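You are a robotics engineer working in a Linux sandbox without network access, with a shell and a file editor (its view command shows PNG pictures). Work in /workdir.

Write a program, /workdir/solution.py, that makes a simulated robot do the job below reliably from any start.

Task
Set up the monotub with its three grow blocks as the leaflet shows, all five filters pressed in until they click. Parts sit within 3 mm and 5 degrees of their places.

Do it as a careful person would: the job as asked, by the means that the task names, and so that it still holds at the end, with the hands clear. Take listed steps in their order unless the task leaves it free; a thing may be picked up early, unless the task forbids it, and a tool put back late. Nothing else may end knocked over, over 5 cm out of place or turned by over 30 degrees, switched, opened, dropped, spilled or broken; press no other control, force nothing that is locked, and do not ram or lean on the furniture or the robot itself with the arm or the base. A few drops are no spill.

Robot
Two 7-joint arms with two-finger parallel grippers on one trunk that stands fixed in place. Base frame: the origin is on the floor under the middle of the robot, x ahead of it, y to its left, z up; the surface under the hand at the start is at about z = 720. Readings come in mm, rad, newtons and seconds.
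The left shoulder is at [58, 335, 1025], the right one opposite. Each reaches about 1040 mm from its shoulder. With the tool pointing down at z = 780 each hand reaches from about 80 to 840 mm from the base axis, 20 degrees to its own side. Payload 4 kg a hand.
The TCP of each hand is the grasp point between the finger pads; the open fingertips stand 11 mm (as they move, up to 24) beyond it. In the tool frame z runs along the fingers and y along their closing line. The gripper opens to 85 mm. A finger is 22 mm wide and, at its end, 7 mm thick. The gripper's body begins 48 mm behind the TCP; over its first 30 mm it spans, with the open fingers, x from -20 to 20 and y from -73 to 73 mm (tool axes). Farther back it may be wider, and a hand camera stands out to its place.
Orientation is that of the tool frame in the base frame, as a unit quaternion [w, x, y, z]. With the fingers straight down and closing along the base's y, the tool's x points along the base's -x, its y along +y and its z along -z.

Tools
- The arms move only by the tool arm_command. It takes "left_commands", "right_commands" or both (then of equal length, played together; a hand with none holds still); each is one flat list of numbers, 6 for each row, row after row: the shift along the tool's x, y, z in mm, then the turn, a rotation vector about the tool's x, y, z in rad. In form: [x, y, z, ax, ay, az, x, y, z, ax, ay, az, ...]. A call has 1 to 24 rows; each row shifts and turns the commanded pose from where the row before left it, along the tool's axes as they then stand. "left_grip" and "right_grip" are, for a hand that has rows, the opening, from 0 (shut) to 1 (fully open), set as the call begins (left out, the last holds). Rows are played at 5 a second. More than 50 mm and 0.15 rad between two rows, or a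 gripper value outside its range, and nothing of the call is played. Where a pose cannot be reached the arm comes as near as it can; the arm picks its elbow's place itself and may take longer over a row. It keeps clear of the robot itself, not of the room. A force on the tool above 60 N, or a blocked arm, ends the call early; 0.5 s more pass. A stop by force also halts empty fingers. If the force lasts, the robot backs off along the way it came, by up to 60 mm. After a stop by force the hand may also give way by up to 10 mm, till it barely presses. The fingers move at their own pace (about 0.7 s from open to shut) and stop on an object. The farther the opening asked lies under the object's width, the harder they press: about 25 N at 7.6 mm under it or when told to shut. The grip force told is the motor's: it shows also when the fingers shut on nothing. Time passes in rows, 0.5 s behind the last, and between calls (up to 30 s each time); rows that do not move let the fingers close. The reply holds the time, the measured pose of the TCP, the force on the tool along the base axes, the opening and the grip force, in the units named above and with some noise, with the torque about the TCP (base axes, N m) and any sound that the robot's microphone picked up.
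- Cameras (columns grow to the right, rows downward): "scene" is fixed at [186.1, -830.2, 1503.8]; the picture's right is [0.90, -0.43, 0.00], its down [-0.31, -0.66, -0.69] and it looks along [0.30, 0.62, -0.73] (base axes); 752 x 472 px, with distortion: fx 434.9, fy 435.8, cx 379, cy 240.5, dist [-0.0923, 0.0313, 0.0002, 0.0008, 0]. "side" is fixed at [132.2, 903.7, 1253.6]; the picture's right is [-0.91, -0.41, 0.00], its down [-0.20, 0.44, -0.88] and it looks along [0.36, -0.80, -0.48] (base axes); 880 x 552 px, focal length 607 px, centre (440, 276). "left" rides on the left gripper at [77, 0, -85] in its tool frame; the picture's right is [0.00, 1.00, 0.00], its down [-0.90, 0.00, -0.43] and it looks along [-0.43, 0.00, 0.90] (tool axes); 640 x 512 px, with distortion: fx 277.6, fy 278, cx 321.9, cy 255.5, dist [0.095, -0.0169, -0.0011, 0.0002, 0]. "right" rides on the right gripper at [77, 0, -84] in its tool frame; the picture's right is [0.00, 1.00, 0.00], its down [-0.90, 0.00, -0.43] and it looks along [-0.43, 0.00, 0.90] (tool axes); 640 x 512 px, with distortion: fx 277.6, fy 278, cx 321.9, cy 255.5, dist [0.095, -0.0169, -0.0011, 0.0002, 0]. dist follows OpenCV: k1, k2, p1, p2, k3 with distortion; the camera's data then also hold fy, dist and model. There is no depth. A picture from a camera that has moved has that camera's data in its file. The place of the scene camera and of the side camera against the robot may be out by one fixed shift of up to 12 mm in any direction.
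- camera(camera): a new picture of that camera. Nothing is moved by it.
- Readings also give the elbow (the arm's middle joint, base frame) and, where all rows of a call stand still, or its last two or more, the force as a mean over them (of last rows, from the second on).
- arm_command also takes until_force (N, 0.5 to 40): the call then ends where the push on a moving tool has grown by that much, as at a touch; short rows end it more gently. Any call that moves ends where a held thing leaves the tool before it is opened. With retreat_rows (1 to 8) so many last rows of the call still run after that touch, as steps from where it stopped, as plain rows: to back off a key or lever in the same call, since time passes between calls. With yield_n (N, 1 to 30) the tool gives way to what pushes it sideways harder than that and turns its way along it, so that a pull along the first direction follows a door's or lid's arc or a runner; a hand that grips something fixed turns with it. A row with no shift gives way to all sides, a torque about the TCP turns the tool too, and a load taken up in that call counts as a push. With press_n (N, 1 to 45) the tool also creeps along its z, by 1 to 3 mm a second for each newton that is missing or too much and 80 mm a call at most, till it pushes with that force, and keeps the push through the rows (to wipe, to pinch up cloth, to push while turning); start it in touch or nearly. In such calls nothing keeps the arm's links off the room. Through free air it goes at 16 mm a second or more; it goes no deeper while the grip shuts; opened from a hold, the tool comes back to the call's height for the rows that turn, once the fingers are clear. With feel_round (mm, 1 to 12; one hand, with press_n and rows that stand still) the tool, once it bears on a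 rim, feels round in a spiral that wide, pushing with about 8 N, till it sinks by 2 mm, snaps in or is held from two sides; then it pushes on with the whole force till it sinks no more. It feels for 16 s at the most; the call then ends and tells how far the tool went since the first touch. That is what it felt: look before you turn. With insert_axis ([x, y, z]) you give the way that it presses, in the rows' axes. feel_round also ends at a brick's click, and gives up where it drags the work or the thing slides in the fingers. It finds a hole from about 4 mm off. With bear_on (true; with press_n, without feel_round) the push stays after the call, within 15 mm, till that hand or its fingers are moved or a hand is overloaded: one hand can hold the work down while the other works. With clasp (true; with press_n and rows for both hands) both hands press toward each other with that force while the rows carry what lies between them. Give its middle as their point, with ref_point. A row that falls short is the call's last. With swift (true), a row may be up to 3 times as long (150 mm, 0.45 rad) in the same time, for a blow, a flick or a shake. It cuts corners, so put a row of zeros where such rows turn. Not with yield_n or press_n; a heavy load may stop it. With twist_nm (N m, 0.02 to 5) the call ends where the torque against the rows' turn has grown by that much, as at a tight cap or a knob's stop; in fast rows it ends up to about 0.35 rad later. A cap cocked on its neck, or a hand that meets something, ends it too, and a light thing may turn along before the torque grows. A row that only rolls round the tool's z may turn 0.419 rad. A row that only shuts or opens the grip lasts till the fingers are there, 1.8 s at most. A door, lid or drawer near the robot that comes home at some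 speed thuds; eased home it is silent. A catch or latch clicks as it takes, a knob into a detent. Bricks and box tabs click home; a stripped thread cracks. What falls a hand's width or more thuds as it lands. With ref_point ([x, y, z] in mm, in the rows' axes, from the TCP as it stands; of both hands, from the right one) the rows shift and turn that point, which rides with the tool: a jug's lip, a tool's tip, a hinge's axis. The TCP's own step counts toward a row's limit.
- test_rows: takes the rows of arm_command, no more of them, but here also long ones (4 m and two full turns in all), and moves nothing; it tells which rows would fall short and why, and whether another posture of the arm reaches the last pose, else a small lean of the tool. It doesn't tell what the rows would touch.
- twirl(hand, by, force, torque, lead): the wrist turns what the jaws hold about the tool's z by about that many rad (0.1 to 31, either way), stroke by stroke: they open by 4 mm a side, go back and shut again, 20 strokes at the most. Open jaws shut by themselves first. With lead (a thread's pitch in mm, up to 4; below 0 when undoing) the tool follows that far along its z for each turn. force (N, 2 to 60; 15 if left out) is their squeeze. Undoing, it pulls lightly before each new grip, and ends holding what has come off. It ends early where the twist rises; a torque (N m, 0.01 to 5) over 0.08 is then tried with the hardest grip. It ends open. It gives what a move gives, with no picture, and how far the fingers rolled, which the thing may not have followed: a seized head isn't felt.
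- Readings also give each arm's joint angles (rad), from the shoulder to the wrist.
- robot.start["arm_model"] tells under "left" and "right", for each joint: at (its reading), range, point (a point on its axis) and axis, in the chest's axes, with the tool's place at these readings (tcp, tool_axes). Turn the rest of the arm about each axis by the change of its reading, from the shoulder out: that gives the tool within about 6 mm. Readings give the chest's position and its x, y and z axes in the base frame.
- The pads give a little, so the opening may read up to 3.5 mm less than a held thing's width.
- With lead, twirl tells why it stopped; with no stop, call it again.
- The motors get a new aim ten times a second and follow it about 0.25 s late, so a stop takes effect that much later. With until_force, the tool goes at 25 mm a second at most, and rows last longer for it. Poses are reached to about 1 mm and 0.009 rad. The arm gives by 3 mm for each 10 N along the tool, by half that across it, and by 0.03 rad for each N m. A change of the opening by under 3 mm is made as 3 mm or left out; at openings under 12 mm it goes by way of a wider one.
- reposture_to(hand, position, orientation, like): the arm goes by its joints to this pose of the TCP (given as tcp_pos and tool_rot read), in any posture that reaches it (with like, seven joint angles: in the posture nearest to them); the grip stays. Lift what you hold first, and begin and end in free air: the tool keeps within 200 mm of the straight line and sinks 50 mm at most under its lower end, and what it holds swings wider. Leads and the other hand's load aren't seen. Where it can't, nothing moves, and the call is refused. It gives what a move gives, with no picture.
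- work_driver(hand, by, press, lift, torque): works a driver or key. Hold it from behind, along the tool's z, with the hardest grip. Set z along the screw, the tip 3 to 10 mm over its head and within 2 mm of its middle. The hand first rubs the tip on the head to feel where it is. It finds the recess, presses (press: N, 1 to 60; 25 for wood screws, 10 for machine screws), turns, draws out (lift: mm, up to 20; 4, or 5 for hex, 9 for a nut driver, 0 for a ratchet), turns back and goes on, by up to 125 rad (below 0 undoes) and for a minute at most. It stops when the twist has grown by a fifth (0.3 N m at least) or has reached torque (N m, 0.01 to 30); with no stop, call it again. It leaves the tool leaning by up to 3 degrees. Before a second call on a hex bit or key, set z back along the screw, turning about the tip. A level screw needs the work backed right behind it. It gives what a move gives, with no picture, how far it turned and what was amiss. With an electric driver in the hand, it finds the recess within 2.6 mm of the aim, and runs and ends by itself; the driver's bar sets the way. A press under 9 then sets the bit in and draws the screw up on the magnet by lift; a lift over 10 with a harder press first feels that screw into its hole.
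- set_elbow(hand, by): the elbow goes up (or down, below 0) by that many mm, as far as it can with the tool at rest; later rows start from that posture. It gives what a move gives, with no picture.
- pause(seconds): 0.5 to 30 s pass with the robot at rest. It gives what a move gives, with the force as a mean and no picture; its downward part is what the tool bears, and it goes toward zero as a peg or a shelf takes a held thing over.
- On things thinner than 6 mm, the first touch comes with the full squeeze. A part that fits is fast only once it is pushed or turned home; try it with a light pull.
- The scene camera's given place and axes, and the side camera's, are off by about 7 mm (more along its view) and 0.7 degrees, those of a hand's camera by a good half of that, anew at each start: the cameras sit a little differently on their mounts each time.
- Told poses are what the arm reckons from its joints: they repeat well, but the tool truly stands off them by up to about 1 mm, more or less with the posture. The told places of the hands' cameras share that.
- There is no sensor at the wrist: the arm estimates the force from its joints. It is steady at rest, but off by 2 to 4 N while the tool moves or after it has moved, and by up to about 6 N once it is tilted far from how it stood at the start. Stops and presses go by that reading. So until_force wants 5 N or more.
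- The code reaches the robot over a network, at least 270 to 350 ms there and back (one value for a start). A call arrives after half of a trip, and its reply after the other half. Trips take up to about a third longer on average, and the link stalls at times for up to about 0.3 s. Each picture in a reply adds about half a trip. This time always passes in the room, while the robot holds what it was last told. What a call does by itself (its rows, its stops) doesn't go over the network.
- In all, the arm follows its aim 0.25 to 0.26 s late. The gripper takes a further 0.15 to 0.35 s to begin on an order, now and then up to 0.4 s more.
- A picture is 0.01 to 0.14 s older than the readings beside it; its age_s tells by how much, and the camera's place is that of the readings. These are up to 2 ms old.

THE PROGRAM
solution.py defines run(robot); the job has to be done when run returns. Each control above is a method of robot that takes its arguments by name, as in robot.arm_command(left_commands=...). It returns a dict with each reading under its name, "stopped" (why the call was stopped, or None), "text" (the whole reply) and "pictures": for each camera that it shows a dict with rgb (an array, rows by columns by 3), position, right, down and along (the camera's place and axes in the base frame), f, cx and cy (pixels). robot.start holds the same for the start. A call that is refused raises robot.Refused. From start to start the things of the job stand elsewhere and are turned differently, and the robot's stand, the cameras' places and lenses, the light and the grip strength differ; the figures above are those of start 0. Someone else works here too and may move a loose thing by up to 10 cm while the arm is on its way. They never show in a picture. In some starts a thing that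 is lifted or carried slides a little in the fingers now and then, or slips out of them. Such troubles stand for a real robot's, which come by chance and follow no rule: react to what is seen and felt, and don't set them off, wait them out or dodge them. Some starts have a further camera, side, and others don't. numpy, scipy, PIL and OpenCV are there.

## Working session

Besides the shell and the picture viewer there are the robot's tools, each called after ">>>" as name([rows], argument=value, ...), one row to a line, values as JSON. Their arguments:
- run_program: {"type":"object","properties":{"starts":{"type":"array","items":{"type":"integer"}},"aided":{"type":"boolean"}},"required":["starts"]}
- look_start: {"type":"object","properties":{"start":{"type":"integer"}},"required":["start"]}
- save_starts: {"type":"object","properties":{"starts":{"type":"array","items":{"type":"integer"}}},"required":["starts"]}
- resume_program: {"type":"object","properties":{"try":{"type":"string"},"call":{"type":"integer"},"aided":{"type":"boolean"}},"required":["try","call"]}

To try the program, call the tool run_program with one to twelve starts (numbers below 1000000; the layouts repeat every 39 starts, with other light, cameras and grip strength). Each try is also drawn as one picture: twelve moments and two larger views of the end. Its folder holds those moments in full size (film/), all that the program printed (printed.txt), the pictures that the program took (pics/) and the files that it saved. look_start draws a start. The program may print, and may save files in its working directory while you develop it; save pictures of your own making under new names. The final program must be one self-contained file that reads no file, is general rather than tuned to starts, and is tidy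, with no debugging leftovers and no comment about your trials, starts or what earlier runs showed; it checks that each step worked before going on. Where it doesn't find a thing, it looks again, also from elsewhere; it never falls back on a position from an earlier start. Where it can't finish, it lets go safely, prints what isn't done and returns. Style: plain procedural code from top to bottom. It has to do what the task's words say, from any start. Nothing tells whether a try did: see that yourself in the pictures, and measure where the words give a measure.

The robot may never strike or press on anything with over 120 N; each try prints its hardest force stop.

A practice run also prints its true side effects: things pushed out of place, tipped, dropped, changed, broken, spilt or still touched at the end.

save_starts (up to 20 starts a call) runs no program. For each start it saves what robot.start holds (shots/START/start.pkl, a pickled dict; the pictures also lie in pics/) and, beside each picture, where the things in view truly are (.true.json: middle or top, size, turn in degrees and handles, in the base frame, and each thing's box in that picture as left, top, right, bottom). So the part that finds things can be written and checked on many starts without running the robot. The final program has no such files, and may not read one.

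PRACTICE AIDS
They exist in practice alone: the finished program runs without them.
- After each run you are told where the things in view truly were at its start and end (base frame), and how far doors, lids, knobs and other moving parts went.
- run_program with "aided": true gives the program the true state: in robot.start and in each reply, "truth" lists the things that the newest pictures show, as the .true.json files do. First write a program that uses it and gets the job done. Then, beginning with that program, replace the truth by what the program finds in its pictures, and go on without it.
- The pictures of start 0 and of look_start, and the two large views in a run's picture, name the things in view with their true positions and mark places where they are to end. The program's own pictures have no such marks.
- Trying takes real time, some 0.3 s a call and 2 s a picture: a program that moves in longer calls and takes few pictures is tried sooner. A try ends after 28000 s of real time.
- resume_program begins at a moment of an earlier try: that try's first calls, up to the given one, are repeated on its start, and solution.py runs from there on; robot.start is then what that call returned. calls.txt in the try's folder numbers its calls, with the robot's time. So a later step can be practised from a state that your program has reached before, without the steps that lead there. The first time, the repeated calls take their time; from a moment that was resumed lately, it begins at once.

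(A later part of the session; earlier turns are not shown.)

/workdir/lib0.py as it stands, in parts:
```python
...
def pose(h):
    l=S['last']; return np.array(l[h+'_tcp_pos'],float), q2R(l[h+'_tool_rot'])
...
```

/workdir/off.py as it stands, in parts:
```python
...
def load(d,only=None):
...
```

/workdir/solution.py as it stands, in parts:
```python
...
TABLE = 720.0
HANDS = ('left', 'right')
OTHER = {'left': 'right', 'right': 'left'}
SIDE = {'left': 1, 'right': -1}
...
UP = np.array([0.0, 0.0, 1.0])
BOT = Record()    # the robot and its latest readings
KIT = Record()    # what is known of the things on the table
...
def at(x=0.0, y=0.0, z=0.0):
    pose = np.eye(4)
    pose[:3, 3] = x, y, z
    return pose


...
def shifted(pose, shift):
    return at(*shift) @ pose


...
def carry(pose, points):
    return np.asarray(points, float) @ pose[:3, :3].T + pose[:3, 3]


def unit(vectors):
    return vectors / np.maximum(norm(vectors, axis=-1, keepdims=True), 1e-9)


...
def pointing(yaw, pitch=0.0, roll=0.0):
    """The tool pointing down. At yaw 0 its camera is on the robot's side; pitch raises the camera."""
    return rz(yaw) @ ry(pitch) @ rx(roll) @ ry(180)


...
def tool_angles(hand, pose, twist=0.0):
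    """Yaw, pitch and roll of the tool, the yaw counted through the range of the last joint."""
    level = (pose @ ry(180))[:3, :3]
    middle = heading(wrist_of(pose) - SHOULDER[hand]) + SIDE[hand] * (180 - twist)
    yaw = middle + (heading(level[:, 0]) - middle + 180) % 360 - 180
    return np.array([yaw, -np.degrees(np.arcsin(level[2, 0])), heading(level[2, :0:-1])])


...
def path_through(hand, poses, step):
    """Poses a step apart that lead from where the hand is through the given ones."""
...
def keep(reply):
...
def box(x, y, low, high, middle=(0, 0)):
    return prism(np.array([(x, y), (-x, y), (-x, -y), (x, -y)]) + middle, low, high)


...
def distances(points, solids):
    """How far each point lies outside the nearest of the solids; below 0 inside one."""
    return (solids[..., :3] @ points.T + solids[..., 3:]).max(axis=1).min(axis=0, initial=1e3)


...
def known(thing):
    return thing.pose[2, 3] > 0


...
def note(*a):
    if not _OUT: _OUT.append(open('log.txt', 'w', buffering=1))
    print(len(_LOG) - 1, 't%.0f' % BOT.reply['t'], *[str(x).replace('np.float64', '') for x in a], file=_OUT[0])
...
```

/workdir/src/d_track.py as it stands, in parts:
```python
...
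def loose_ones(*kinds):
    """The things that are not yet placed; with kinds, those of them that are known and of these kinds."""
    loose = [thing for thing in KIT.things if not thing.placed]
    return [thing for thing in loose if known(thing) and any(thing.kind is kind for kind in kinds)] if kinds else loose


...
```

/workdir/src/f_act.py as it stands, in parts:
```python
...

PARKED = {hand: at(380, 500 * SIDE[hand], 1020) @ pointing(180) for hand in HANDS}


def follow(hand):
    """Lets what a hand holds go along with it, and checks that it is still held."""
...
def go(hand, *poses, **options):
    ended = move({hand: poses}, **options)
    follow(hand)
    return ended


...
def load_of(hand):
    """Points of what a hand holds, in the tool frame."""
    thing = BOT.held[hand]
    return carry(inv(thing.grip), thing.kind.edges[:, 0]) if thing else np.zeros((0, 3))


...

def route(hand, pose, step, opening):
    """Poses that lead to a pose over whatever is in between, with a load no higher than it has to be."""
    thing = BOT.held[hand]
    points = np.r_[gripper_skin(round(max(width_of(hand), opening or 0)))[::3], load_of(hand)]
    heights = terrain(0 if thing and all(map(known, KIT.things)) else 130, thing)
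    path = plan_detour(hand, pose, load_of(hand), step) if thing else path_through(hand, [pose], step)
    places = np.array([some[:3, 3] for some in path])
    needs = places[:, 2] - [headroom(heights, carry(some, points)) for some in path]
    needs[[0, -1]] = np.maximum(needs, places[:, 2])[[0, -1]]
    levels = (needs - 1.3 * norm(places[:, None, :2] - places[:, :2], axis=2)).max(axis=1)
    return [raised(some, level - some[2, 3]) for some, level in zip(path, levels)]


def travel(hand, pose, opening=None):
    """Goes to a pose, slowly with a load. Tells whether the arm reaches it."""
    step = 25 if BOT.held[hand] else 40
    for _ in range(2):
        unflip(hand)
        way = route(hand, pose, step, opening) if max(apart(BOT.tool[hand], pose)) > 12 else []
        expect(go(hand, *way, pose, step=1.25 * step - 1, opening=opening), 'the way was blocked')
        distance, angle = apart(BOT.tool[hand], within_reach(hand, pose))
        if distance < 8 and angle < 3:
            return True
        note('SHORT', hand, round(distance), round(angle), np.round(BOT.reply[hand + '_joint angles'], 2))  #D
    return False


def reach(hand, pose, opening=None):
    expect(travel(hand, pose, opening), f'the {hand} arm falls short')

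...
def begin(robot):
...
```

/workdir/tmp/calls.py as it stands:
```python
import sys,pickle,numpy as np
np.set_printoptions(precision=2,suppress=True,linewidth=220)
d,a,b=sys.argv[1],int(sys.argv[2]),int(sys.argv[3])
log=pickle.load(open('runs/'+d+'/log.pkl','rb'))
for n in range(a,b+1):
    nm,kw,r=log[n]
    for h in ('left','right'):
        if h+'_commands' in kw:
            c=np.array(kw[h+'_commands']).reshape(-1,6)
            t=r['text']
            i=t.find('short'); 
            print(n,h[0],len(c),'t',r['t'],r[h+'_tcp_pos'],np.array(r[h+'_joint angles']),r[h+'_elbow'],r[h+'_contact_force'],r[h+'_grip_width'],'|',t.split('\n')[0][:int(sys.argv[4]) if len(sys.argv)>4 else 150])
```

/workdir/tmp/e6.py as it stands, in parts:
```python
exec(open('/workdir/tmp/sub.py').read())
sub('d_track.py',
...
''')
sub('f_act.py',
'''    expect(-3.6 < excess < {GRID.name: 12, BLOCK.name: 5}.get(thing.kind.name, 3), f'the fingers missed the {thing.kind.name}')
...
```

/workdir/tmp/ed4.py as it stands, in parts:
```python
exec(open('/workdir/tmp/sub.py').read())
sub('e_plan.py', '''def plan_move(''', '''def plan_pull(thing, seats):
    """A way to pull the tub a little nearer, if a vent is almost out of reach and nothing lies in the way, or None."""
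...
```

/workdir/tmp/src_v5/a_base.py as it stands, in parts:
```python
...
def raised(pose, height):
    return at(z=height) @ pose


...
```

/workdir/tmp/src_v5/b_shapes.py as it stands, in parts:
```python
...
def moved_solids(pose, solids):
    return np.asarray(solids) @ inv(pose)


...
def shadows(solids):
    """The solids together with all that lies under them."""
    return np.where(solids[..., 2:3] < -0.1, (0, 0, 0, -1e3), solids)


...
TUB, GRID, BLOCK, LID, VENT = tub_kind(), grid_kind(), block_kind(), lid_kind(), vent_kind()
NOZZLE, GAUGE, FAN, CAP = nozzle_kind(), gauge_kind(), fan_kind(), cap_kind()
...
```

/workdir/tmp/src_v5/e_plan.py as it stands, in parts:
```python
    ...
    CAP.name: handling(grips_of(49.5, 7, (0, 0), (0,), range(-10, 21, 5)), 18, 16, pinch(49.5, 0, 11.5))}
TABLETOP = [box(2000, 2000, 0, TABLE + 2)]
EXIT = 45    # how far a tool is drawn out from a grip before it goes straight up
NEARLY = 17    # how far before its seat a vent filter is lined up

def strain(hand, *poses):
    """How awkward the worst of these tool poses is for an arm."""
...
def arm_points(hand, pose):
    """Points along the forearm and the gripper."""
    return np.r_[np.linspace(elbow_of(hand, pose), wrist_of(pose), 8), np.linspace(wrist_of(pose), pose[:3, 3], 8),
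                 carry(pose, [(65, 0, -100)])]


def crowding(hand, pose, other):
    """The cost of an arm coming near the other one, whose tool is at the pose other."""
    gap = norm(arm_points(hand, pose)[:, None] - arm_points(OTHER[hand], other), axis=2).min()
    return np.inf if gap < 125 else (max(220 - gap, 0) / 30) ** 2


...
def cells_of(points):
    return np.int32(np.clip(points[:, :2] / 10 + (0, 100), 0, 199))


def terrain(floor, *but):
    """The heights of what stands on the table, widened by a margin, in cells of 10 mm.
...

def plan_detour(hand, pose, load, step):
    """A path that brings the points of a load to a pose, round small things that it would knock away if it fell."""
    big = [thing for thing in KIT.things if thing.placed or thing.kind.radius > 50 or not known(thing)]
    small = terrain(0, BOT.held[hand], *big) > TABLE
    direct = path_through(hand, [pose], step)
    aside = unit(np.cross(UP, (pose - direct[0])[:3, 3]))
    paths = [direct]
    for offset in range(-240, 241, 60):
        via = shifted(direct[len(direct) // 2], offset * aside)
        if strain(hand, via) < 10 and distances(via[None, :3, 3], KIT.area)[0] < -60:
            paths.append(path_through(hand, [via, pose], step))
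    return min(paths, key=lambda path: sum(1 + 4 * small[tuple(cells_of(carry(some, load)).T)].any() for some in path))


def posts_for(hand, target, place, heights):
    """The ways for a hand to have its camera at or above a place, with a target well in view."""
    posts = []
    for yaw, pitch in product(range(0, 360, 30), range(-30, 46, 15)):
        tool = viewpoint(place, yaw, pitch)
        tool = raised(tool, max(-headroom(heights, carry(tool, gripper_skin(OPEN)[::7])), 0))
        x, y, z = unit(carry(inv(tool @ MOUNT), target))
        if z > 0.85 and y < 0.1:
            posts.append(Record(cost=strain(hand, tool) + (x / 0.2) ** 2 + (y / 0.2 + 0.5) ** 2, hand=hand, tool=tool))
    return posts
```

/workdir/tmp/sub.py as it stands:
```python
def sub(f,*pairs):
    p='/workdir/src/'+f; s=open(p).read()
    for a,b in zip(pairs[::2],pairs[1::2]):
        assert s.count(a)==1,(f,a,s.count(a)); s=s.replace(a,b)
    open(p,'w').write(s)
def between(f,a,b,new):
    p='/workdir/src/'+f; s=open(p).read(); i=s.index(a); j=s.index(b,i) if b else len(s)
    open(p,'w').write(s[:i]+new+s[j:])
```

```bash
cd /workdir; export OPENBLAS_NUM_THREADS=1; awk '$1>=268 && $1<=325' runs/028_start207/log.txt | cut -c1-260 | grep -v tumble | head -30; python3 tmp/calls.py 028_start207 280 300 0 | cut -c1-250
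```

```text
279 t599 locate tub (-2.3 -0.1 -0.0 | 0.0 -0.0 0.1) 0.87 150
279 t599 SITS vent filter (0.3 0.3 -0.2 | 0.2 -0.1 -0.0) 0.95 70
279 t599 take vent filter right [-296.   -5.    0.] 42.9 52
281 t606 locate vent filter (0.4 0.7 0.0 | -0.0 -0.0 0.0) 0.85 87
283 t608 locate vent filter (0.6 -0.4 -0.0 | -0.0 0.0 0.2) 0.85 84
285 t612 locate vent filter (0.5 0.0 -0.0 | 0.0 0.0 -0.2) 0.87 75
286 t614 width 36.8
288 t616 in hand vent filter (-0.0 0.2 0.5 | 0.7 -0.1 -0.2) 0.78 75
291 t626 locate tub (1.0 0.6 -0.0 | 0.0 -0.0 0.0) 0.81 275
291 t626 in hand vent filter (-0.1 -0.0 0.2 | 0.0 0.0 -0.1) 0.75 75
291 t626 put vent filter [-96.  -3.  46.] 26.6
292 t631 stopped stopped in row 13 (left hand): the force on the tool passed its limit at 71 N (the reading {'left': ('(397.2 259.5 904.8 | 172.5 -12.3 -46.2)', array([ 1. ,  0.4, -1.1]))}
292 t631 SETBACK the way was blocked
296 t644 aside (420.0 -200.0 720.0 | 0.0 0.0 -90.0) [-270.   -5.    1.] 13.6
299 t655 in hand vent filter (-0.0 0.0 0.0 | 0.1 0.2 0.1) 0.81 75
313 t680 locate tub (-0.7 -1.2 -0.0 | -0.0 -0.0 -0.1) 0.81 1294
313 t680 locate lid (0.4 -0.1 -0.0 | 0.0 -0.0 0.0) 0.91 887
313 t680 locate mist nozzle (-0.0 0.2 -0.0 | -0.0 -0.0 0.6) 0.77 196
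313 t680 locate humidity gauge (-0.2 -0.7 0.0 | 0.0 0.0 -0.4) 0.89 436
313 t680 locate fan (0.4 0.8 -0.0 | -0.0 0.0 -0.3) 0.79 116
313 t680 locate fan filter (-0.0 0.1 -0.0 | 0.0 -0.0 -0.7) 0.73 186
313 t680 sightings [(0.34, array([ 452., -236.,  804.])), (0.29, array([ 422., -196.,  738.])), (0.22, array([ 436., -214.,  772.])), (0.16, array([ 464., -254.,  838.])), (0.15, array([ 370., -250.,  772.])), (0.13, array([ 368., -222.,  804.]))] [[452.0, -23
322 t711 search vent filter ('(420.3 -200.7 720.0 | -0.0 -0.0 -90.0)', (0.9), (1.63), 280)
322 t711 EXAMINED vent filter (420.3 -200.7 720.0 | 0.0 0.0 -90.0) 0.9
322 t711 sightings [(0.14, array([388., 244., 772.])), (0.14, array([550., 156., 838.])), (0.11, array([390., 220., 804.])), (0.09, array([544., 166., 804.])), (0.09, array([406., 278., 804.])), (0.08, array([536., 172., 738.]))] [[388.0, 244.0, 772.0], [550.0
280 r 7 t 605.8 [563.0, -266.0, 863.2] [ 0.35  0.65  0.42  1.62 -0.41  0.92 -1.77] [303.0, -248.9, 1359.0] [-0.3, -0.8, 0.3] 51.9 | 
282 r 6 t 608.2 [562.0, -266.5, 798.5] [ 0.31  0.75  0.38  1.68 -0.48  0.77 -1.7 ] [335.0, -245.9, 1331.9] [-0.1, 0.3, 1.2] 51.9 | 
284 r 11 t 611.6 [562.0, -266.8, 753.1] [ 0.29  0.83  0.33  1.7  -0.53  0.67 -1.66] [360.1, -247.1, 1308.0] [-0.6, -0.7, 0.7] 51.9 | 
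286 r 3 t 614.0 [562.2, -266.8, 753.4] [ 0.29  0.83  0.33  1.7  -0.53  0.67 -1.66] [360.1, -247.1, 1308.0] [-0.6, -0.7, 0.7] 36.8 | 
287 r 7 t 616.2 [561.8, -267.0, 798.0] [ 0.32  0.75  0.38  1.68 -0.48  0.76 -1.7 ] [336.1, -246.1, 1332.0] [-0.4, 0.3, -0.8] 36.8 | 
289 r 24 t 622.5 [526.2, 30.0, 905.5] [ 0.89  1.08  0.15  0.65  0.27  1.75 -0.55] [296.9, -43.0, 1221.8] [0.4, 0.3, 1.0] 36.8 | 
290 r 13 t 626.1 [440.7, 176.2, 926.7] [ 1.34  0.81  0.12  1.36  0.85  1.04 -0.24] [134.0, -34.8, 1316.1] [-0.2, 1.1, -1.3] 36.8 | 
292 l 24 t 631.1 [397.2, 259.5, 904.8] [-0.94  0.68 -1.39  2.1   0.63  0.84  0.05] [205.0, 547.1, 1354.9] [1.0, 0.4, -1.1] 30.4 | 
293 l 3 t 633.0 [397.5, 262.7, 904.5] [-0.92  0.65 -1.37  2.11  0.65  0.84  0.03] [203.1, 534.9, 1363.1] [0.6, 0.6, -0.3] 46.3 | 
294 l 5 t 634.9 [399.7, 265.8, 948.8] [-1.01  0.61 -1.49  2.03  0.55  0.97  0.1 ] [175.9, 534.0, 1374.2] [-1.6, 1.4, -2.9] 46.3 | 
295 l 3 t 636.3 [399.8, 270.1, 995.2] [-1.08  0.58 -1.6   1.93  0.48  1.11  0.14] [154.1, 533.1, 1381.0] [-2.1, 8.3, -13.3] 45.2 | 
296 l 11 t 644.1 [381.0, 496.0, 1023.4] [-1.41  0.44 -1.32  1.73  0.43  1.32  0.01] [77.1, 501.8, 1408.0] [-0.5, 1.4, -1.7] 85.3 | 
297 r 24 t 651.8 [427.3, -140.1, 906.9] [ 0.69  0.55  0.36  1.64 -0.21  1.19 -1.18] [234.1, -195.1, 1383.1] [0.3, -0.7, 0.4] 36.8 | 
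298 r 11 t 654.8 [420.5, -215.2, 788.4] [ 0.49  0.6   0.36  2.1  -0.58  0.55 -1.26] [273.0, -223.0, 1372.1] [-0.5, 0.4, 1.9] 36.8 | 
300 r 13 t 658.6 [420.3, -215.8, 754.3] [ 0.43  0.68  0.28  2.11 -0.65  0.45 -1.19] [303.0, -225.1, 1351.9] [0.4, 0.2, 0.0] 36.8 | 
```

```bash
cd /workdir; export OPENBLAS_NUM_THREADS=1; awk '($1>=218 && $1<=246) || ($1>=575 && $1<=592)' runs/028_start211/log.txt | cut -c1-200 | grep -v "tumble\|speckles" | head -40; cat tmp/calls.py
```

```text
218 t534 locate grow block (-0.0 -0.0 -0.1 | -0.0 -0.0 -0.0) 0.93 66
220 t537 locate grow block (0.0 0.4 -0.1 | 0.0 0.0 -0.0) 0.9 66
222 t540 locate grow block (0.0 0.1 0.0 | 0.0 0.0 -0.0) 0.81 66
223 t543 width 59.9
225 t546 in hand grow block (-0.1 -0.0 1.0 | 0.1 -0.0 0.1) 0.88 66
225 t546 aside (474.0 311.9 733.4 | 0.0 33.0 150.0) [253.  -8. -58.] 68.8
226 t551 SHORT left 10 2 [ 0.09  1.3  -0.05  0.78  0.16  2.05 -1.3 ]
228 t552 in hand grow block (-0.0 0.0 0.0 | 0.2 0.0 0.0) 0.83 66
235 t566 SHORT left 314 86 [ 0.12  1.35  0.05  0.71  0.07  2.05 -1.28]
236 t567 SHORT left 306 86 [ 0.12  1.32  0.05  0.73  0.07  2.05 -1.27]
237 t568 SHORT left 301 86 [ 0.12  1.3   0.05  0.74  0.07  2.05 -1.27]
238 t569 SHORT left 295 85 [ 0.12  1.28  0.06  0.75  0.07  2.05 -1.27]
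576 t1268 locate lid (-0.4 0.3 0.0 | -0.0 0.0 -0.1) 0.85 395
576 t1268 sightings [(0.77, array([ 466., -276.,  729.])), (0.22, array([ 488., -274.,  762.])), (0.14, array([ 472., -294.,  762.])), (0.11, array([ 480., -246.,  795.])), (0.1, array([ 508., -274., 
581 t1284 SHORT right 126 69 [ 1.73  0.26  1.38  2.53  0.14  0.11 -0.71]
582 t1286 SHORT right 125 69 [ 1.75  0.26  1.4   2.53  0.15  0.12 -0.7 ]
585 t1290 search fan filter ('(465.7 -275.7 720.0 | -0.0 0.0 1.0)', (0.97), (1.83), 336)
585 t1290 EXAMINED fan filter (465.5 -275.8 720.0 | 0.0 0.0 -0.7) 0.97
585 t1290 take fan filter right [-256.   -0.    0.] 8.2 67.5
587 t1297 locate fan filter (0.3 -0.3 0.0 | 0.0 0.0 1.3) 0.93 84
589 t1299 locate fan filter (-0.0 -0.4 -0.0 | 0.0 0.0 1.2) 0.95 84
591 t1303 locate fan filter (0.3 0.0 -0.0 | -0.0 -0.0 1.4) 0.8 84
592 t1306 width 49.7
import sys,pickle,numpy as np
np.set_printoptions(precision=2,suppress=True,linewidth=220)
d,a,b=sys.argv[1],int(sys.argv[2]),int(sys.argv[3])
log=pickle.load(open('runs/'+d+'/log.pkl','rb'))
for n in range(a,b+1):
    nm,kw,r=log[n]
    for h in ('left','right'):
        if h+'_commands' in kw:
            c=np.array(kw[h+'_commands']).reshape(-1,6)
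            t=r['text']
            i=t.find('short'); 
            print(n,h[0],len(c),'t',r['t'],r[h+'_tcp_pos'],np.array(r[h+'_joint angles']),r[h+'_elbow'],r[h+'_contact_force'],r[h+'_grip_width'],'|',t.split('\n')[0][:int(sys.argv[4]) if len(sys.argv)>4 else 150])
```

```bash
cd /workdir; export OPENBLAS_NUM_THREADS=1; grep -E " take | put |SETBACK|HEARD|EXAMINED" runs/028_start207/log.txt | cut -c1-120 | head -30; python3 - <<'E'
import pickle
log=pickle.load(open('runs/028_start207/log.pkl','rb'))
last=None
for i,(n,k,r) in enumerate(log):
    v=sorted([tuple(int(round(c/3)*3) for c in t['centre']) for t in r.get('truth') or [] if t['name']=='vent filter'])
    if i>228 and i<340 and v and v!=last: print(i,v); last=v
print(log[292][2]['text'][:700])
E
```

```text
11 t19 take drain grid left [172.  12.   0.] 14.3 30
31 t94 put drain grid [177.  12.   0.] 0.0
42 t114 take grow block left [186.  -0.   0.] 11.4 70
53 t134 HEARD thud
53 t138 SETBACK the grow block slipped out of the fingers
77 t200 EXAMINED grow block (526.7 232.6 720.0 | 0.0 0.0 -54.4) 0.94
105 t286 take grow block left [216.   5.   0.] 8.7 70
116 t309 put grow block [177.   5.   0.] 0.1
126 t327 take grow block left [174.  -0.   0.] 17.5 70
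137 t349 put grow block [177.   0. -10.] 6.6
154 t377 take grow block left [282.  -0.  -0.] 27.9 70
166 t402 put grow block [177.  -0.  10.] 5.6
185 t430 take vent filter left [255.  -5.  -0.] 3.1 52
196 t453 put vent filter [267.  -6.   0.] 0.2
231 t512 take vent filter right [-234.   -5.    0.] 6.3 52
243 t538 put vent filter [-272.   -5.    1.] 1.3
279 t599 take vent filter right [-296.   -5.    0.] 42.9 52
291 t626 put vent filter [-96.  -3.  46.] 26.6
292 t631 SETBACK the way was blocked
322 t711 EXAMINED vent filter (420.3 -200.7 720.0 | 0.0 0.0 -90.0) 0.9
349 t792 take vent filter left [90. -5.  0.] 19.0 52
361 t821 put vent filter [268.  -7.  -0.] 0.3
393 t876 SETBACK no vent filter is found that can be brought to its place
434 t977 SETBACK no vent filter is found that can be brought to its place
475 t1085 SETBACK no vent filter is found that can be brought to its place
517 t1197 SETBACK no vent filter is found that can be brought to its place
557 t1302 SETBACK no vent filter is found that can be brought to its place
598 t1405 SETBACK no vent filter is found that can be brought to its place
640 t1514 SETBACK no vent filter is found that can be brought to its place
681 t1620 SETBACK no vent filter is found that can be brought to its place
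229 [(390, -315, 18), (414, -225, 738), (543, 150, 813), (570, -255, 738)]
240 [(390, -315, 18), (414, -222, 783), (543, 150, 813), (570, -255, 738)]
242 [(390, -315, 18), (525, -177, 918), (543, 150, 813), (570, -255, 738)]
249 [(390, -315, 18), (525, -195, 873), (543, 150, 813), (570, -255, 738)]
250 [(390, -315, 18), (528, -183, 813), (543, 147, 813), (570, -255, 738)]
251 [(390, -315, 18), (525, -183, 813), (543, 147, 813), (570, -255, 738)]
252 [(390, -315, 18), (528, -174, 813), (543, 150, 813), (570, -255, 738)]
253 [(390, -315, 18), (528, -171, 813), (543, 150, 813), (570, -255, 738)]
254 [(390, -315, 18), (528, -168, 813), (543, 150, 813), (570, -255, 738)]
264 [(390, -315, 18), (528, -165, 813), (543, 150, 813), (570, -255, 738)]
266 [(390, -315, 18), (528, -168, 813), (543, 150, 813), (570, -255, 738)]
271 [(390, -315, 18), (528, -168, 813), (543, 147, 813), (570, -255, 738)]
287 [(390, -315, 18), (528, -168, 813), (543, 147, 813), (567, -255, 783)]
289 [(390, -315, 18), (513, 18, 894), (528, -168, 813), (543, 147, 813)]
290 [(390, -315, 18), (453, 159, 918), (528, -168, 813), (543, 147, 813)]
292 [(390, -315, 18), (465, 135, 942), (528, -168, 813), (543, 147, 813)]
293 [(390, -315, 18), (465, 135, 939), (528, -168, 813), (543, 147, 813)]
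295 [(390, -315, 18), (468, 132, 948), (528, -168, 813), (543, 147, 813)]
296 [(390, -315, 18), (465, 135, 939), (528, -168, 813), (543, 147, 813)]
297 [(390, -315, 18), (417, -129, 891), (528, -168, 813), (543, 147, 813)]
298 [(390, -315, 18), (420, -201, 774), (528, -168, 813), (543, 147, 813)]
300 [(390, -315, 18), (420, -201, 738), (528, -168, 813), (543, 147, 813)]
t: 631.1
left_tcp_pos: [397.2, 259.5, 904.8]
left_tool_rot: [0.102, 0.91, -0.396, 0.073]
left_contact_force: [1.0, 0.4, -1.1]
left_torque: [0.07, 0.07, -0.2]
left_grip_width: 30.4
left_grip_force: 0.0
left_joint angles: [-0.942, 0.684, -1.389, 2.103, 0.634, 0.843, 0.054]
left_elbow: [205.0, 547.1, 1354.9]
right_tcp_pos: [453.5, 149.8, 953.5]
right_tool_rot: [0.302, 0.664, 0.62, 0.289]
right_contact_force: [1.5, 0.3, 1.7]
right_torque: [0.11, 0.08, -0.17]
right_grip_width: 36.8
right_grip_force: 30.3
right_joint angles: [1.365, 0.698, 0.18, 1.536, 0.967, 0.908, -0.361]
right_elbow: [120.8, -65.2, 1345.9]
left joints allow a turn about the tool's z of: [3.84, -4.014]
chest position: [-0.3, -0.
```

View /workdir/runs/028_start207/film.png

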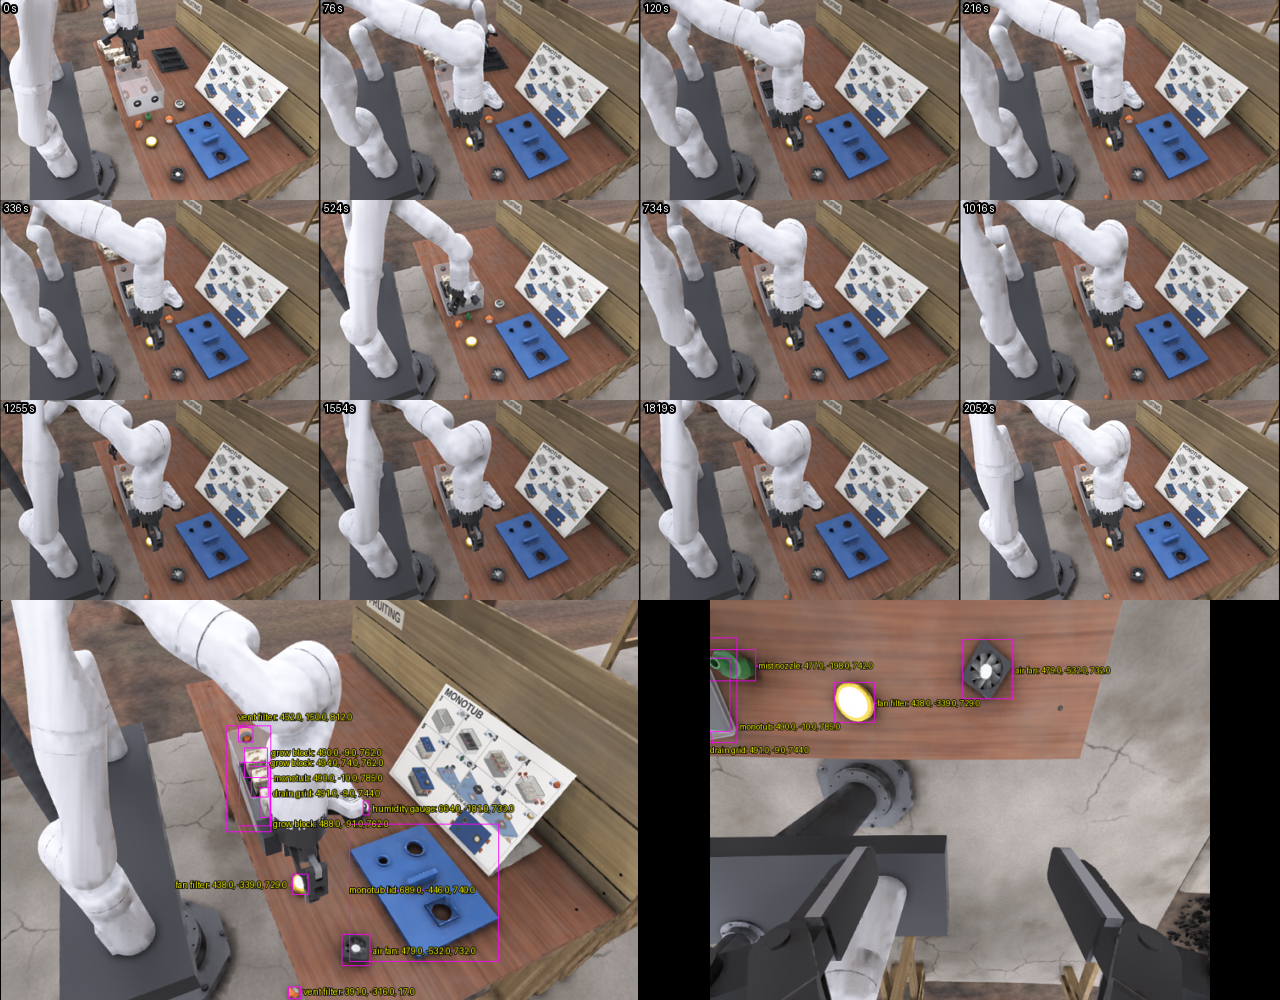

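```bash
cd /workdir; export OPENBLAS_NUM_THREADS=1; python3 - <<'E'
import pickle,numpy as np
log=pickle.load(open('runs/028_start207/log.pkl','rb'))
last=None
for i,(n,k,r) in enumerate(log):
    v=sorted([(t['name'][:1],)+tuple(int(round(c/3)*3) for c in t['centre']) for t in r.get('truth') or [] if t['name'] in('vent filter','grow block') and (t['centre'][1]>0 or t['centre'][2]<700)])
    if 48<i<106 and v and v!=last: print(i,r['t'],v); last=v
print(log[53][2]['stopped'])
E
python3 tmp/calls.py 028_start207 49 56 0 | cut -c1-60;  awk '($1>=66 && $1<=105)' runs/028_start207/log.txt | cut -c1-150 | grep -v "tumble\|speckles\|locate" | head
```

```text
50 l 3 t 132.0 [501.5, 318.6, 775.8] [-0.25  0.74 -0.41  1.8
51 l 7 t 134.2 [502.0, 319.0, 820.0] [-0.3   0.67 -0.48  1.8
53 l 22 t 137.8 [496.3, 181.7, 928.4] [-0.04  0.54 -0.57  1.
54 l 3 t 139.6 [496.3, 181.6, 928.4] [-0.05  0.54 -0.57  1.6
55 l 5 t 141.4 [496.0, 181.2, 973.6] [-0.06  0.49 -0.58  1.5
56 l 2 t 142.6 [496.2, 182.0, 999.6] [-0.06  0.47 -0.59  1.4
67 t161 search vent filter ('(563.8 177.5 720.0 | 0.0 -0.0 75.1)', (0.7), (1.36), 104)
67 t161 search vent filter None
67 t161 search vent filter None
67 t161 sightings [(0.74, array([526., 232., 750.])), (0.53, array([456., 418., 750.])), (0.46, array([526., 230., 783.])), (0.42, array([498., 212., 
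77 t200 search grow block ('(526.7 232.6 720.0 | -0.0 -0.0 125.6)', (0.95), (1.68), 264)
77 t200 EXAMINED grow block (526.7 232.6 720.0 | 0.0 0.0 -54.4) 0.94
77 t200 sightings [(0.58, array([558., 176., 772.])), (0.54, array([566., 178., 738.])), (0.54, array([552., 174., 804.])), (0.44, array([546., 172., 
85 t229 search vent filter None
95 t258 search vent filter None
105 t286 search vent filter NoneTraceback (most recent call last):
  File "<stdin>", line 6, in <module>
KeyError: 't'
```

```bash
cd /workdir; export OPENBLAS_NUM_THREADS=1; python3 - <<'E'
import pickle,numpy as np
log=pickle.load(open('runs/028_start207/log.pkl','rb'))
last=None
for i,(n,k,r) in enumerate(log):
    v=sorted([(t['name'][:1],)+tuple(int(round(c/3)*3) for c in t['centre']) for t in r.get('truth') or [] if t['name'] in('vent filter','grow block') and (0<t['centre'][1]<350 or t['centre'][2]<700)])
    if 48<i<106 and v and v!=last: print(i,r.get('t'),v); last=v
print(log[53][2]['stopped'])
from scipy.spatial.transform import Rotation as R
p=log[51][2]; T=np.eye(4); T[:3,3]=p['left_tcp_pos']; q=p['left_tool_rot']; T[:3,:3]=R.from_quat(q[1:]+q[:1]).as_matrix()
for k,row in enumerate(np.reshape(log[53][1]['left_commands'],(-1,6))):
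    D=np.eye(4); D[:3,3]=row[:3]; D[:3,:3]=R.from_rotvec(row[3:]).as_matrix(); T=T@D; print(T[:3,3].round(),end='')
E
```

```text
49 None [('g', 501, 318, 750), ('v', 429, 201, 738), ('v', 552, 186, 738)]
51 134.2 [('g', 501, 318, 795), ('v', 429, 201, 738), ('v', 552, 186, 738)]
53 137.8 [('g', 528, 231, 750), ('v', 210, -234, 57), ('v', 564, 177, 738)]
54 139.6 [('g', 528, 231, 750), ('v', 390, -315, 18), ('v', 564, 177, 738)]
stopped in row 12 (left hand): the held thing left the tool; the commanded pose is now the measured one
[502. 319. 838.][502. 319. 857.][502. 307. 841.][501. 295. 826.][500. 272. 835.][500. 260. 851.][499. 248. 866.][499. 236. 881.][498. 225. 897.][498. 213. 912.][498. 201. 928.][497. 177. 928.][496. 154. 928.][495. 130. 928.][494. 106. 928.][493.  83. 928.][492.  59. 928.][491.  36. 928.][491.  12. 928.][490. -12. 934.][490. -12. 934.][490. -12. 934.]
```

```bash
cd /workdir; export OPENBLAS_NUM_THREADS=1; python3 - <<'E'
import pickle,numpy as np
log=pickle.load(open('runs/028_start211/log.pkl','rb'))
for i in (226,233,234,235,238,239,240,581):
    n,k,r=log[i]
    if 'text' in r:
        t=r['text'].split('\n'); h='left' if i<500 else 'right'
        print(i,len(k.get(h+'_commands',[]))//6,r[h+'_tcp_pos'],r[h+'_joint angles'],[l[:330] for l in t if not l.startswith(('t:','left_','right_','chest','left joints','right joints'))])
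print([ (j['range']) for j in log[0][2]['arm_model']['left']['joints']] if 'joints' in log[0][2]['arm_model']['left'] else log[0][2]['arm_model']['left'].keys())
E
```

```text
226 21 [483.0, 318.7, 817.3] [0.087, 1.295, -0.051, 0.785, 0.157, 2.051, -1.295] ['left hand out of reach, approached as far as the arm can: row 19 (row 19: joint 6 at its end (1 is at the shoulder); short by 4.0 mm and 0.035 rad)']
233 5 [490.8, 311.8, 779.3] [0.141, 1.386, 0.126, 0.695, 0.014, 2.047, -1.244] ['left hand out of reach, approached as far as the arm can: row 1 (row 1: joint 6 at its end (1 is at the shoulder); short by 10.0 mm and 0.0 rad)']
234 7 [491.0, 310.4, 784.3] [0.133, 1.377, 0.091, 0.698, 0.038, 2.053, -1.26] ['left hand out of reach, approached as far as the arm can: row 1 (row 1: joint 6 at its end (1 is at the shoulder); short by 32.0 mm and 0.0 rad)']
235 23 [493.1, 310.8, 796.7] [0.122, 1.347, 0.052, 0.714, 0.066, 2.053, -1.276] ['left hand out of reach, approached as far as the arm can: row 1 (row 1: joint 6 at its end (1 is at the shoulder); short by 33.0 mm and 0.017 rad)']
238 22 [495.3, 311.0, 824.3] [0.124, 1.281, 0.056, 0.75, 0.068, 2.053, -1.274] ['left hand out of reach, approached as far as the arm can: row 1 (row 1: joint 6 at its end (1 is at the shoulder); short by 27.0 mm and 0.017 rad)']
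239 19 [540.7, 440.9, 1077.9] [-0.387, 0.386, -0.227, 1.29, 0.07, 1.388, 0.175] []Traceback (most recent call last):
  File "<stdin>", line 7, in <module>
KeyError: 'left_tcp_pos'
```

```bash
cd /workdir; export OPENBLAS_NUM_THREADS=1; cp solution.py tmp/sol_old.py; cat > tmp/e7.py <<'E'
exec(open('/workdir/tmp/sub.py').read())
between('e_plan.py','def plan_detour','def posts_for','''def plan_detour(hand, pose, load, step):
    """A path that brings the points of a load to a pose, round small things that it would knock away if it fell."""
    big = [thing for thing in KIT.things if thing.placed or thing.kind.radius > 50 or not known(thing)]
    small = terrain(0, BOT.held[hand], *big) > TABLE
    direct = path_through(hand, [pose], step)
    aside = unit(np.cross(UP, (pose - direct[0])[:3, 3]))

    def vias(share):
        return [via for via in (shifted(direct[int(share * len(direct))], k * aside) for k in range(-240, 241, 40))
                if strain(hand, via) < 12 and distances(via[None, :3, 3], KIT.area)[0] < -60]
    routes = [()] + [(via,) for via in vias(0.5)] + list(product(vias(0.1), vias(0.7)))
    return min((path_through(hand, [*some, pose], step) for some in routes),
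               key=lambda path: sum(1 + 12 * small[tuple(cells_of(carry(some, load)).T)].any() for some in path))


''')
sub('e_plan.py',
'''    """The cost of an arm coming near the other one, whose tool is at the pose other."""
    gap = norm(arm_points(hand, pose)[:, None] - arm_points(OTHER[hand], other), axis=2).min()
''','''    """The cost of an arm coming near the other one, whose tool is at the pose other, on its way to a pose."""
    way = [shifted(pose, share * (PARKED[hand] - pose)[:3, 3]) for share in (0, 0.2, 0.4, 0.6)]
    points = np.concatenate([arm_points(hand, some) for some in way])
    gap = norm(points[:, None] - arm_points(OTHER[hand], other), axis=2).min()
''',
'''TABLETOP = [box(2000, 2000, 0, TABLE + 2)]
''','''TABLETOP = [box(2000, 2000, 0, TABLE + 2)]
PARKED = {hand: at(380, 500 * SIDE[hand], 1020) @ pointing(180) for hand in HANDS}
''')
sub('f_act.py','''PARKED = {hand: at(380, 500 * SIDE[hand], 1020) @ pointing(180) for hand in HANDS}


''','',
'''def route(hand''','''def ease(hand):
    """Frees an arm that has run into the end of a joint: the tool rises a little and turns toward straight down."""
    yaw, pitch, roll = tool_angles(hand, BOT.tool[hand])
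    note('EASE', hand, round(pitch), round(roll))  #D
    go(hand, at(*(BOT.tool[hand][:3, 3] + 40 * UP)) @ pointing(yaw, pitch / 2, roll / 2), step=10)


def route(hand''',
'''  #D
    return False


def reach''','''  #D
        if distance > 40:
            ease(hand)
    return False


def reach''')
E
python3 tmp/e7.py; ./build.sh; cat > tmp/risk.py <<'E'
import sys,glob,pickle,numpy as np,time,importlib.util
from numpy.linalg import inv
from scipy.spatial import ConvexHull
def load(p):
    s=importlib.util.spec_from_file_location('m',p); m=importlib.util.module_from_spec(s); s.loader.exec_module(m); m.note=lambda *a:None; return m
mods=[load('tmp/sol_old.py'),load('solution.py')]
tot={}
for d in sorted(sum([glob.glob(a) for a in sys.argv[1:]],[])):
    log=pickle.load(open(d+'/log.pkl','rb')); L=open(d+'/log.txt').read().split('\n')
    first=[int(l.split()[0]) for l in L if ' survey ' in l][0]
    out=[]
    for k,l in enumerate(L):
        if ' take ' not in l or 'vent' in l: continue
        hand='left' if ' left ' in l else 'right'; name=l.split(' take ')[1].split(' '+hand)[0]
        nxt=[]
        for m in L[k+1:]:
            if ' take ' in m or 'SETBACK' in m: break
            nxt.append(m)
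        a=[int(m.split()[0]) for m in nxt if ' in hand ' in m]
        if len(a)<2: continue
        i0=a[0]-1; i1=max(i for i in range(a[0],a[1]) if hand+'_commands' in log[i][1])
        res=[]
        for S in mods:
            class Rb: start=log[0][2]
            S.begin(Rb); S.keep(log[i1][2]); goal=S.BOT.tool[hand].copy(); S.keep(log[i0][2])
            feet=np.concatenate([S.carry(p,t.kind.edges[:,0])[:,:2] for t,(n,p,pl) in zip(S.KIT.things,log[first+1][2]['state'][0])])
            S.KIT.area=np.insert(ConvexHull(feet).equations,2,0,axis=1)[None]
            for t,(n,p,pl) in zip(S.KIT.things,log[a[0]+1][2]['state'][0]): t.pose,t.placed=p,pl
            th=min((t for t in S.KIT.things if t.kind.name==name),key=lambda t:np.linalg.norm((t.pose-S.BOT.tool[hand])[:3,3]))
            th.grip=inv(th.pose)@S.BOT.tool[hand]; S.BOT.held[hand]=th
            t0=time.time(); way=S.route(hand,goal,25,None); dt=time.time()-t0
            path=S.path_through(hand,way+[goal],30)
            sm=np.array([S.carry(t.pose,t.kind.middle)[:2] for t in S.KIT.things if t is not th and not t.placed and t.kind.radius<50]).reshape(-1,2)
            ld=S.load_of(hand); risky=0
            for T in path:
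                eq=ConvexHull(S.carry(T,ld)[:,:2]).equations
                risky+=len(sm) and ((sm@eq[:,:2].T+eq[:,2]).max(axis=1)<30).any()
            res.append((int(risky),len(path),dt,max(S.strain(hand,T) for T in path[2:-2] or path)))
        tot.setdefault(name,[]).append(res)
        if 'block' in name: out.append('%d/%d>%d/%d'%(*res[0][:2],*res[1][:2]))
    print(d[9:],' '.join(out))
for n,v in tot.items():
    v=np.array(v,float); print(n,len(v),'old',v[:,0,:3].mean(0).round(2),np.isinf(v[:,0,3]).sum(),'new',v[:,1,:3].mean(0).round(2),np.isinf(v[:,1,3]).sum())
E
python3 tmp/risk.py 'runs/027*' 'runs/028*'
```

```text
2012 solution.py
start101 0/19>0/19 0/32>0/33 0/40>0/39
start103 0/33>0/32 0/32>0/32 4/40>2/41
start105 5/22>0/41 0/27>0/28 0/11>0/11 0/18>0/18
start109 4/26>0/30 0/34>0/35 0/18>0/18 0/19>0/19
start111 0/21>0/21 2/28>0/31 0/27>0/27
start112 8/25>8/25 5/32>2/35 7/29>5/29
start81 4/30>0/36 2/34>0/36 6/34>6/34
start83 0/31>0/26 0/31>0/31 0/32>0/32
start84 10/24>0/36 8/31>0/38 0/34>0/35
start86 0/35>0/35 0/30>0/30 0/39>0/38
start87 0/33>0/34 8/25>2/33 0/40>0/40
start195 0/34>0/29 0/32>0/32 0/34>0/36
start196 0/32>0/32 9/30>9/30 0/40>0/40
start197 8/24>0/37 0/32>0/33 8/32>8/32
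start199 0/20>0/19 0/36>0/30 0/39>0/39
start202 9/21>0/34 0/36>0/35 0/36>0/33
start205 9/22>0/37 9/23>0/36 8/34>2/40
start206 8/23>0/41 8/32>7/30 7/33>6/33
start207 5/17>5/17 6/21>6/21 7/32>7/32
start208 8/23>0/32 0/28>0/28 0/40>0/39
start209 8/19>0/37 0/30>0/32 9/30>0/44
start210 0/20>0/20 14/20>0/32 0/41>0/43
start211 11/21>0/40 0/30>0/30 0/21>0/21 6/23>6/23
drain grid 23 old [ 2.83 25.17  0.06] 0 new [ 2.48 25.3   0.41] 0
grow block 72 old [ 3.19 28.85  0.05] 0 new [ 1.12 31.62  0.27] 3
lid 22 old [ 3.05 23.77  0.04] 0 new [ 2.   24.18  0.31] 0
mist nozzle 22 old [ 0.36 31.09  0.06] 0 new [ 0.09 31.36  0.21] 0
humidity gauge 22 old [ 0.14 27.14  0.04] 0 new [ 0.   27.64  0.27] 0
fan 22 old [ 0.09 29.27  0.04] 0 new [ 0.09 28.73  0.16] 0
fan filter 22 old [ 0.   24.64  0.04] 0 new [ 0.   24.64  0.24] 0
```

```bash
cd /workdir; export OPENBLAS_NUM_THREADS=1; cat > tmp/e8.py <<'E'
exec(open('/workdir/tmp/sub.py').read())
between('e_plan.py','def plan_detour','def posts_for','''def plan_detour(hand, pose, step):
    """A path that brings the held thing to a pose, round small things that it would knock away if it fell."""
    thing, direct = BOT.held[hand], path_through(hand, [pose], step)
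    load = moved_solids(inv(thing.grip), thing.kind.solids)
    small = np.reshape([other.pose[:3, 3] for other in loose_ones(VENT, NOZZLE, GAUGE, FAN, CAP)
                        if other is not thing], (-1, 3))
    aside = unit(np.cross(UP, (pose - direct[0])[:3, 3]))

    def vias(share):
        return [via for via in (shifted(direct[int(share * len(direct))], k * aside) for k in range(-240, 241, 30))
                if strain(hand, via, raised(via, (pose - via)[2, 3])) < 12
                and distances(via[None, :3, 3], KIT.area)[0] < -60]

    def risk(tool):
        return 1 + 15 * np.clip((55 - distances(small, shadows(moved_solids(tool, load)))) / 40, 0, 1).sum()
    routes = [()] + [(via,) for via in vias(0.5)] + list(product(vias(0.1), vias(0.7)))
    return min((path_through(hand, [*some, pose], step) for some in routes), key=lambda path: sum(map(risk, path)))


''')
sub('f_act.py','plan_detour(hand, pose, load_of(hand), step)','plan_detour(hand, pose, step)')
E
python3 tmp/e8.py; ./build.sh; python3 tmp/risk.py 'runs/027*' 'runs/028*' | grep -v "0/[0-9]*>0/[0-9]* 0/[0-9]*>0/[0-9]* 0/[0-9]*>0/[0-9]*$"
```

```text
2016 solution.py
start103 0/33>0/30 0/32>7/30 4/40>2/39
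start111 0/21>0/21 2/28>0/28 0/27>6/28
start112 8/25>3/32 5/32>5/33 7/29>8/30
start81 4/30>0/36 2/34>6/41 6/34>2/42
start84 10/24>0/36 8/31>0/38 0/34>0/38
start87 0/33>0/36 8/25>3/37 0/40>0/39
start196 0/32>0/32 9/30>5/45 0/40>0/39
start197 8/24>0/36 0/32>0/32 8/32>7/39
start202 9/21>0/34 0/36>0/40 0/36>0/37
start205 9/22>0/38 9/23>0/36 8/34>2/40
start206 8/23>0/41 8/32>0/42 7/33>5/39
start207 5/17>5/20 6/21>6/21 7/32>7/32
start208 8/23>0/34 0/28>3/25 0/40>0/38
start209 8/19>0/38 0/30>8/29 9/30>0/43
start210 0/20>0/20 14/20>7/34 0/41>0/44
start211 11/21>0/41 0/30>0/33 0/21>0/28 6/23>5/36
drain grid 23 old [ 2.83 25.17  0.06] 0 new [ 1.3  25.87  0.56] 0
grow block 72 old [ 3.19 28.85  0.04] 0 new [ 1.42 33.1   0.37] 0
lid 22 old [ 3.05 23.77  0.04] 0 new [ 1.73 24.59  0.48] 0
mist nozzle 22 old [ 0.36 31.09  0.05] 0 new [ 0.09 31.18  0.32] 0
humidity gauge 22 old [ 0.14 27.14  0.04] 0 new [ 0.   27.23  0.45] 0
fan 22 old [ 0.09 29.27  0.04] 0 new [ 0.09 28.73  0.28] 0
fan filter 22 old [ 0.   24.64  0.04] 0 new [ 0.   24.64  0.38] 0
```

```bash
cd /workdir; export OPENBLAS_NUM_THREADS=1; cat > tmp/e9.py <<'E'
exec(open('/workdir/tmp/sub.py').read())
sub('e_plan.py','''    load = moved_solids(inv(thing.grip), thing.kind.solids)
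    small = np.reshape([other.pose[:3, 3] for other in loose_ones(VENT, NOZZLE, GAUGE, FAN, CAP)
                        if other is not thing], (-1, 3))
''','''    small = np.reshape([other.pose[:2, 3] for other in loose_ones(VENT, NOZZLE, GAUGE, FAN, CAP)
                        if other is not thing], (-1, 2))
''','''        return 1 + 15 * np.clip((55 - distances(small, shadows(moved_solids(tool, load)))) / 40, 0, 1).sum()
''','''        held = tool @ inv(thing.grip)
        beside = np.insert(small, 2, carry(held, thing.kind.middle)[2], axis=1)
        return 1 + 15 * np.clip((55 - distances(beside, moved_solids(held, thing.kind.solids))) / 40, 0, 1).sum()
''')
E
python3 tmp/e9.py; ./build.sh; python3 tmp/risk.py 'runs/027*' 'runs/028*' | grep -v "0/[0-9]*>0/[0-9]* 0/[0-9]*>0/[0-9]* 0/[0-9]*>0/[0-9]*$"
```

```text
2017 solution.py
start103 0/33>0/30 0/32>0/32 4/40>2/39
start111 0/21>0/21 2/28>0/28 0/27>0/27
start112 8/25>3/32 5/32>0/36 7/29>2/29
start81 4/30>0/36 2/34>0/35 6/34>2/42
start84 10/24>0/36 8/31>0/37 0/34>0/38
start87 0/33>0/36 8/25>3/32 0/40>0/40
start196 0/32>0/32 9/30>5/38 0/40>0/39
start197 8/24>0/36 0/32>0/32 8/32>4/38
start202 9/21>0/34 0/36>0/36 0/36>0/34
start205 9/22>0/38 9/23>0/36 8/34>2/40
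start206 8/23>0/41 8/32>0/42 7/33>5/39
start207 5/17>5/20 6/21>6/23 7/32>7/32
start208 8/23>0/34 0/28>0/28 0/40>0/38
start209 8/19>0/38 0/30>0/32 9/30>0/43
start210 0/20>0/20 14/20>0/36 0/41>0/42
start211 11/21>0/41 0/30>0/31 0/21>0/21 6/23>8/36
drain grid 23 old [ 2.83 25.17  0.05] 0 new [ 1.3  25.87  0.66] 0
grow block 72 old [ 3.19 28.85  0.04] 0 new [ 0.75 32.47  0.43] 0
lid 22 old [ 3.05 23.77  0.05] 0 new [ 1.73 24.59  0.53] 0
mist nozzle 22 old [ 0.36 31.09  0.05] 0 new [ 0.09 31.32  0.35] 0
humidity gauge 22 old [ 0.14 27.14  0.04] 0 new [ 0.   27.09  0.5 ] 0
fan 22 old [ 0.09 29.27  0.04] 0 new [ 0.09 28.68  0.29] 0
fan filter 22 old [ 0.   24.64  0.04] 0 new [ 0.   24.64  0.43] 0
```

```bash
cd /workdir; export OPENBLAS_NUM_THREADS=1; cat >> tmp/risk.py <<'E'
if len(glob.glob(sys.argv[1]))==1:
    S=mods[1]
E
sed -i 's/            path=S.path_through(hand,way+\[goal\],30)/&\n            if len(glob.glob(sys.argv[1]))==1 and "block" in name and S is mods[1]: print([tuple(map(int,w[:3,3])) for w in way[::3]],goal[:3,3].round(), [(x,y,round(S.strain(hand,S.at(x,y,goal[2,3])@S.pointing(180)),1),int(S.distances(np.array([[x,y,0]]),S.KIT.area)[0])) for x in (660,690,720) for y in (120,300)])/' tmp/risk.py; python3 tmp/risk.py runs/028_start207 | cut -c1-420 | head -4
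```

```text
[(524, 231, 930), (462, 218, 930), (464, 150, 929), (467, 81, 929), (478, 23, 929)] [488. -12. 934.] [(660, 120, 0, -220), (660, 300, 0, -176), (690, 120, np.float64(0.8), -190), (690, 300, 0, -163), (720, 120, inf, -160), (720, 300, np.float64(0.5), -150)]
[(456, 417, 927), (458, 350, 928), (456, 284, 928), (455, 219, 929), (453, 154, 930), (477, 99, 930)] [493.  63. 936.] [(660, 120, 0, -220), (660, 300, 0, -176), (690, 120, np.float64(0.8), -190), (690, 300, 0, -163), (720, 120, inf, -160), (720, 300, np.float64(0.5), -150)]
[(413, 541, 928), (421, 468, 929), (429, 396, 929), (438, 323, 930), (446, 251, 930), (454, 178, 931), (463, 106, 931), (471, 33, 931), (479, -38, 932)] [486. -87. 939.] [(660, 120, 0, -220), (660, 300, 0, -176), (690, 120, np.float64(0.9), -190), (690, 300, 0, -163), (720, 120, inf, -160), (720, 300, np.float64(0.6), -150)]
start207 5/17>5/20 6/21>6/23 7/32>7/32
```

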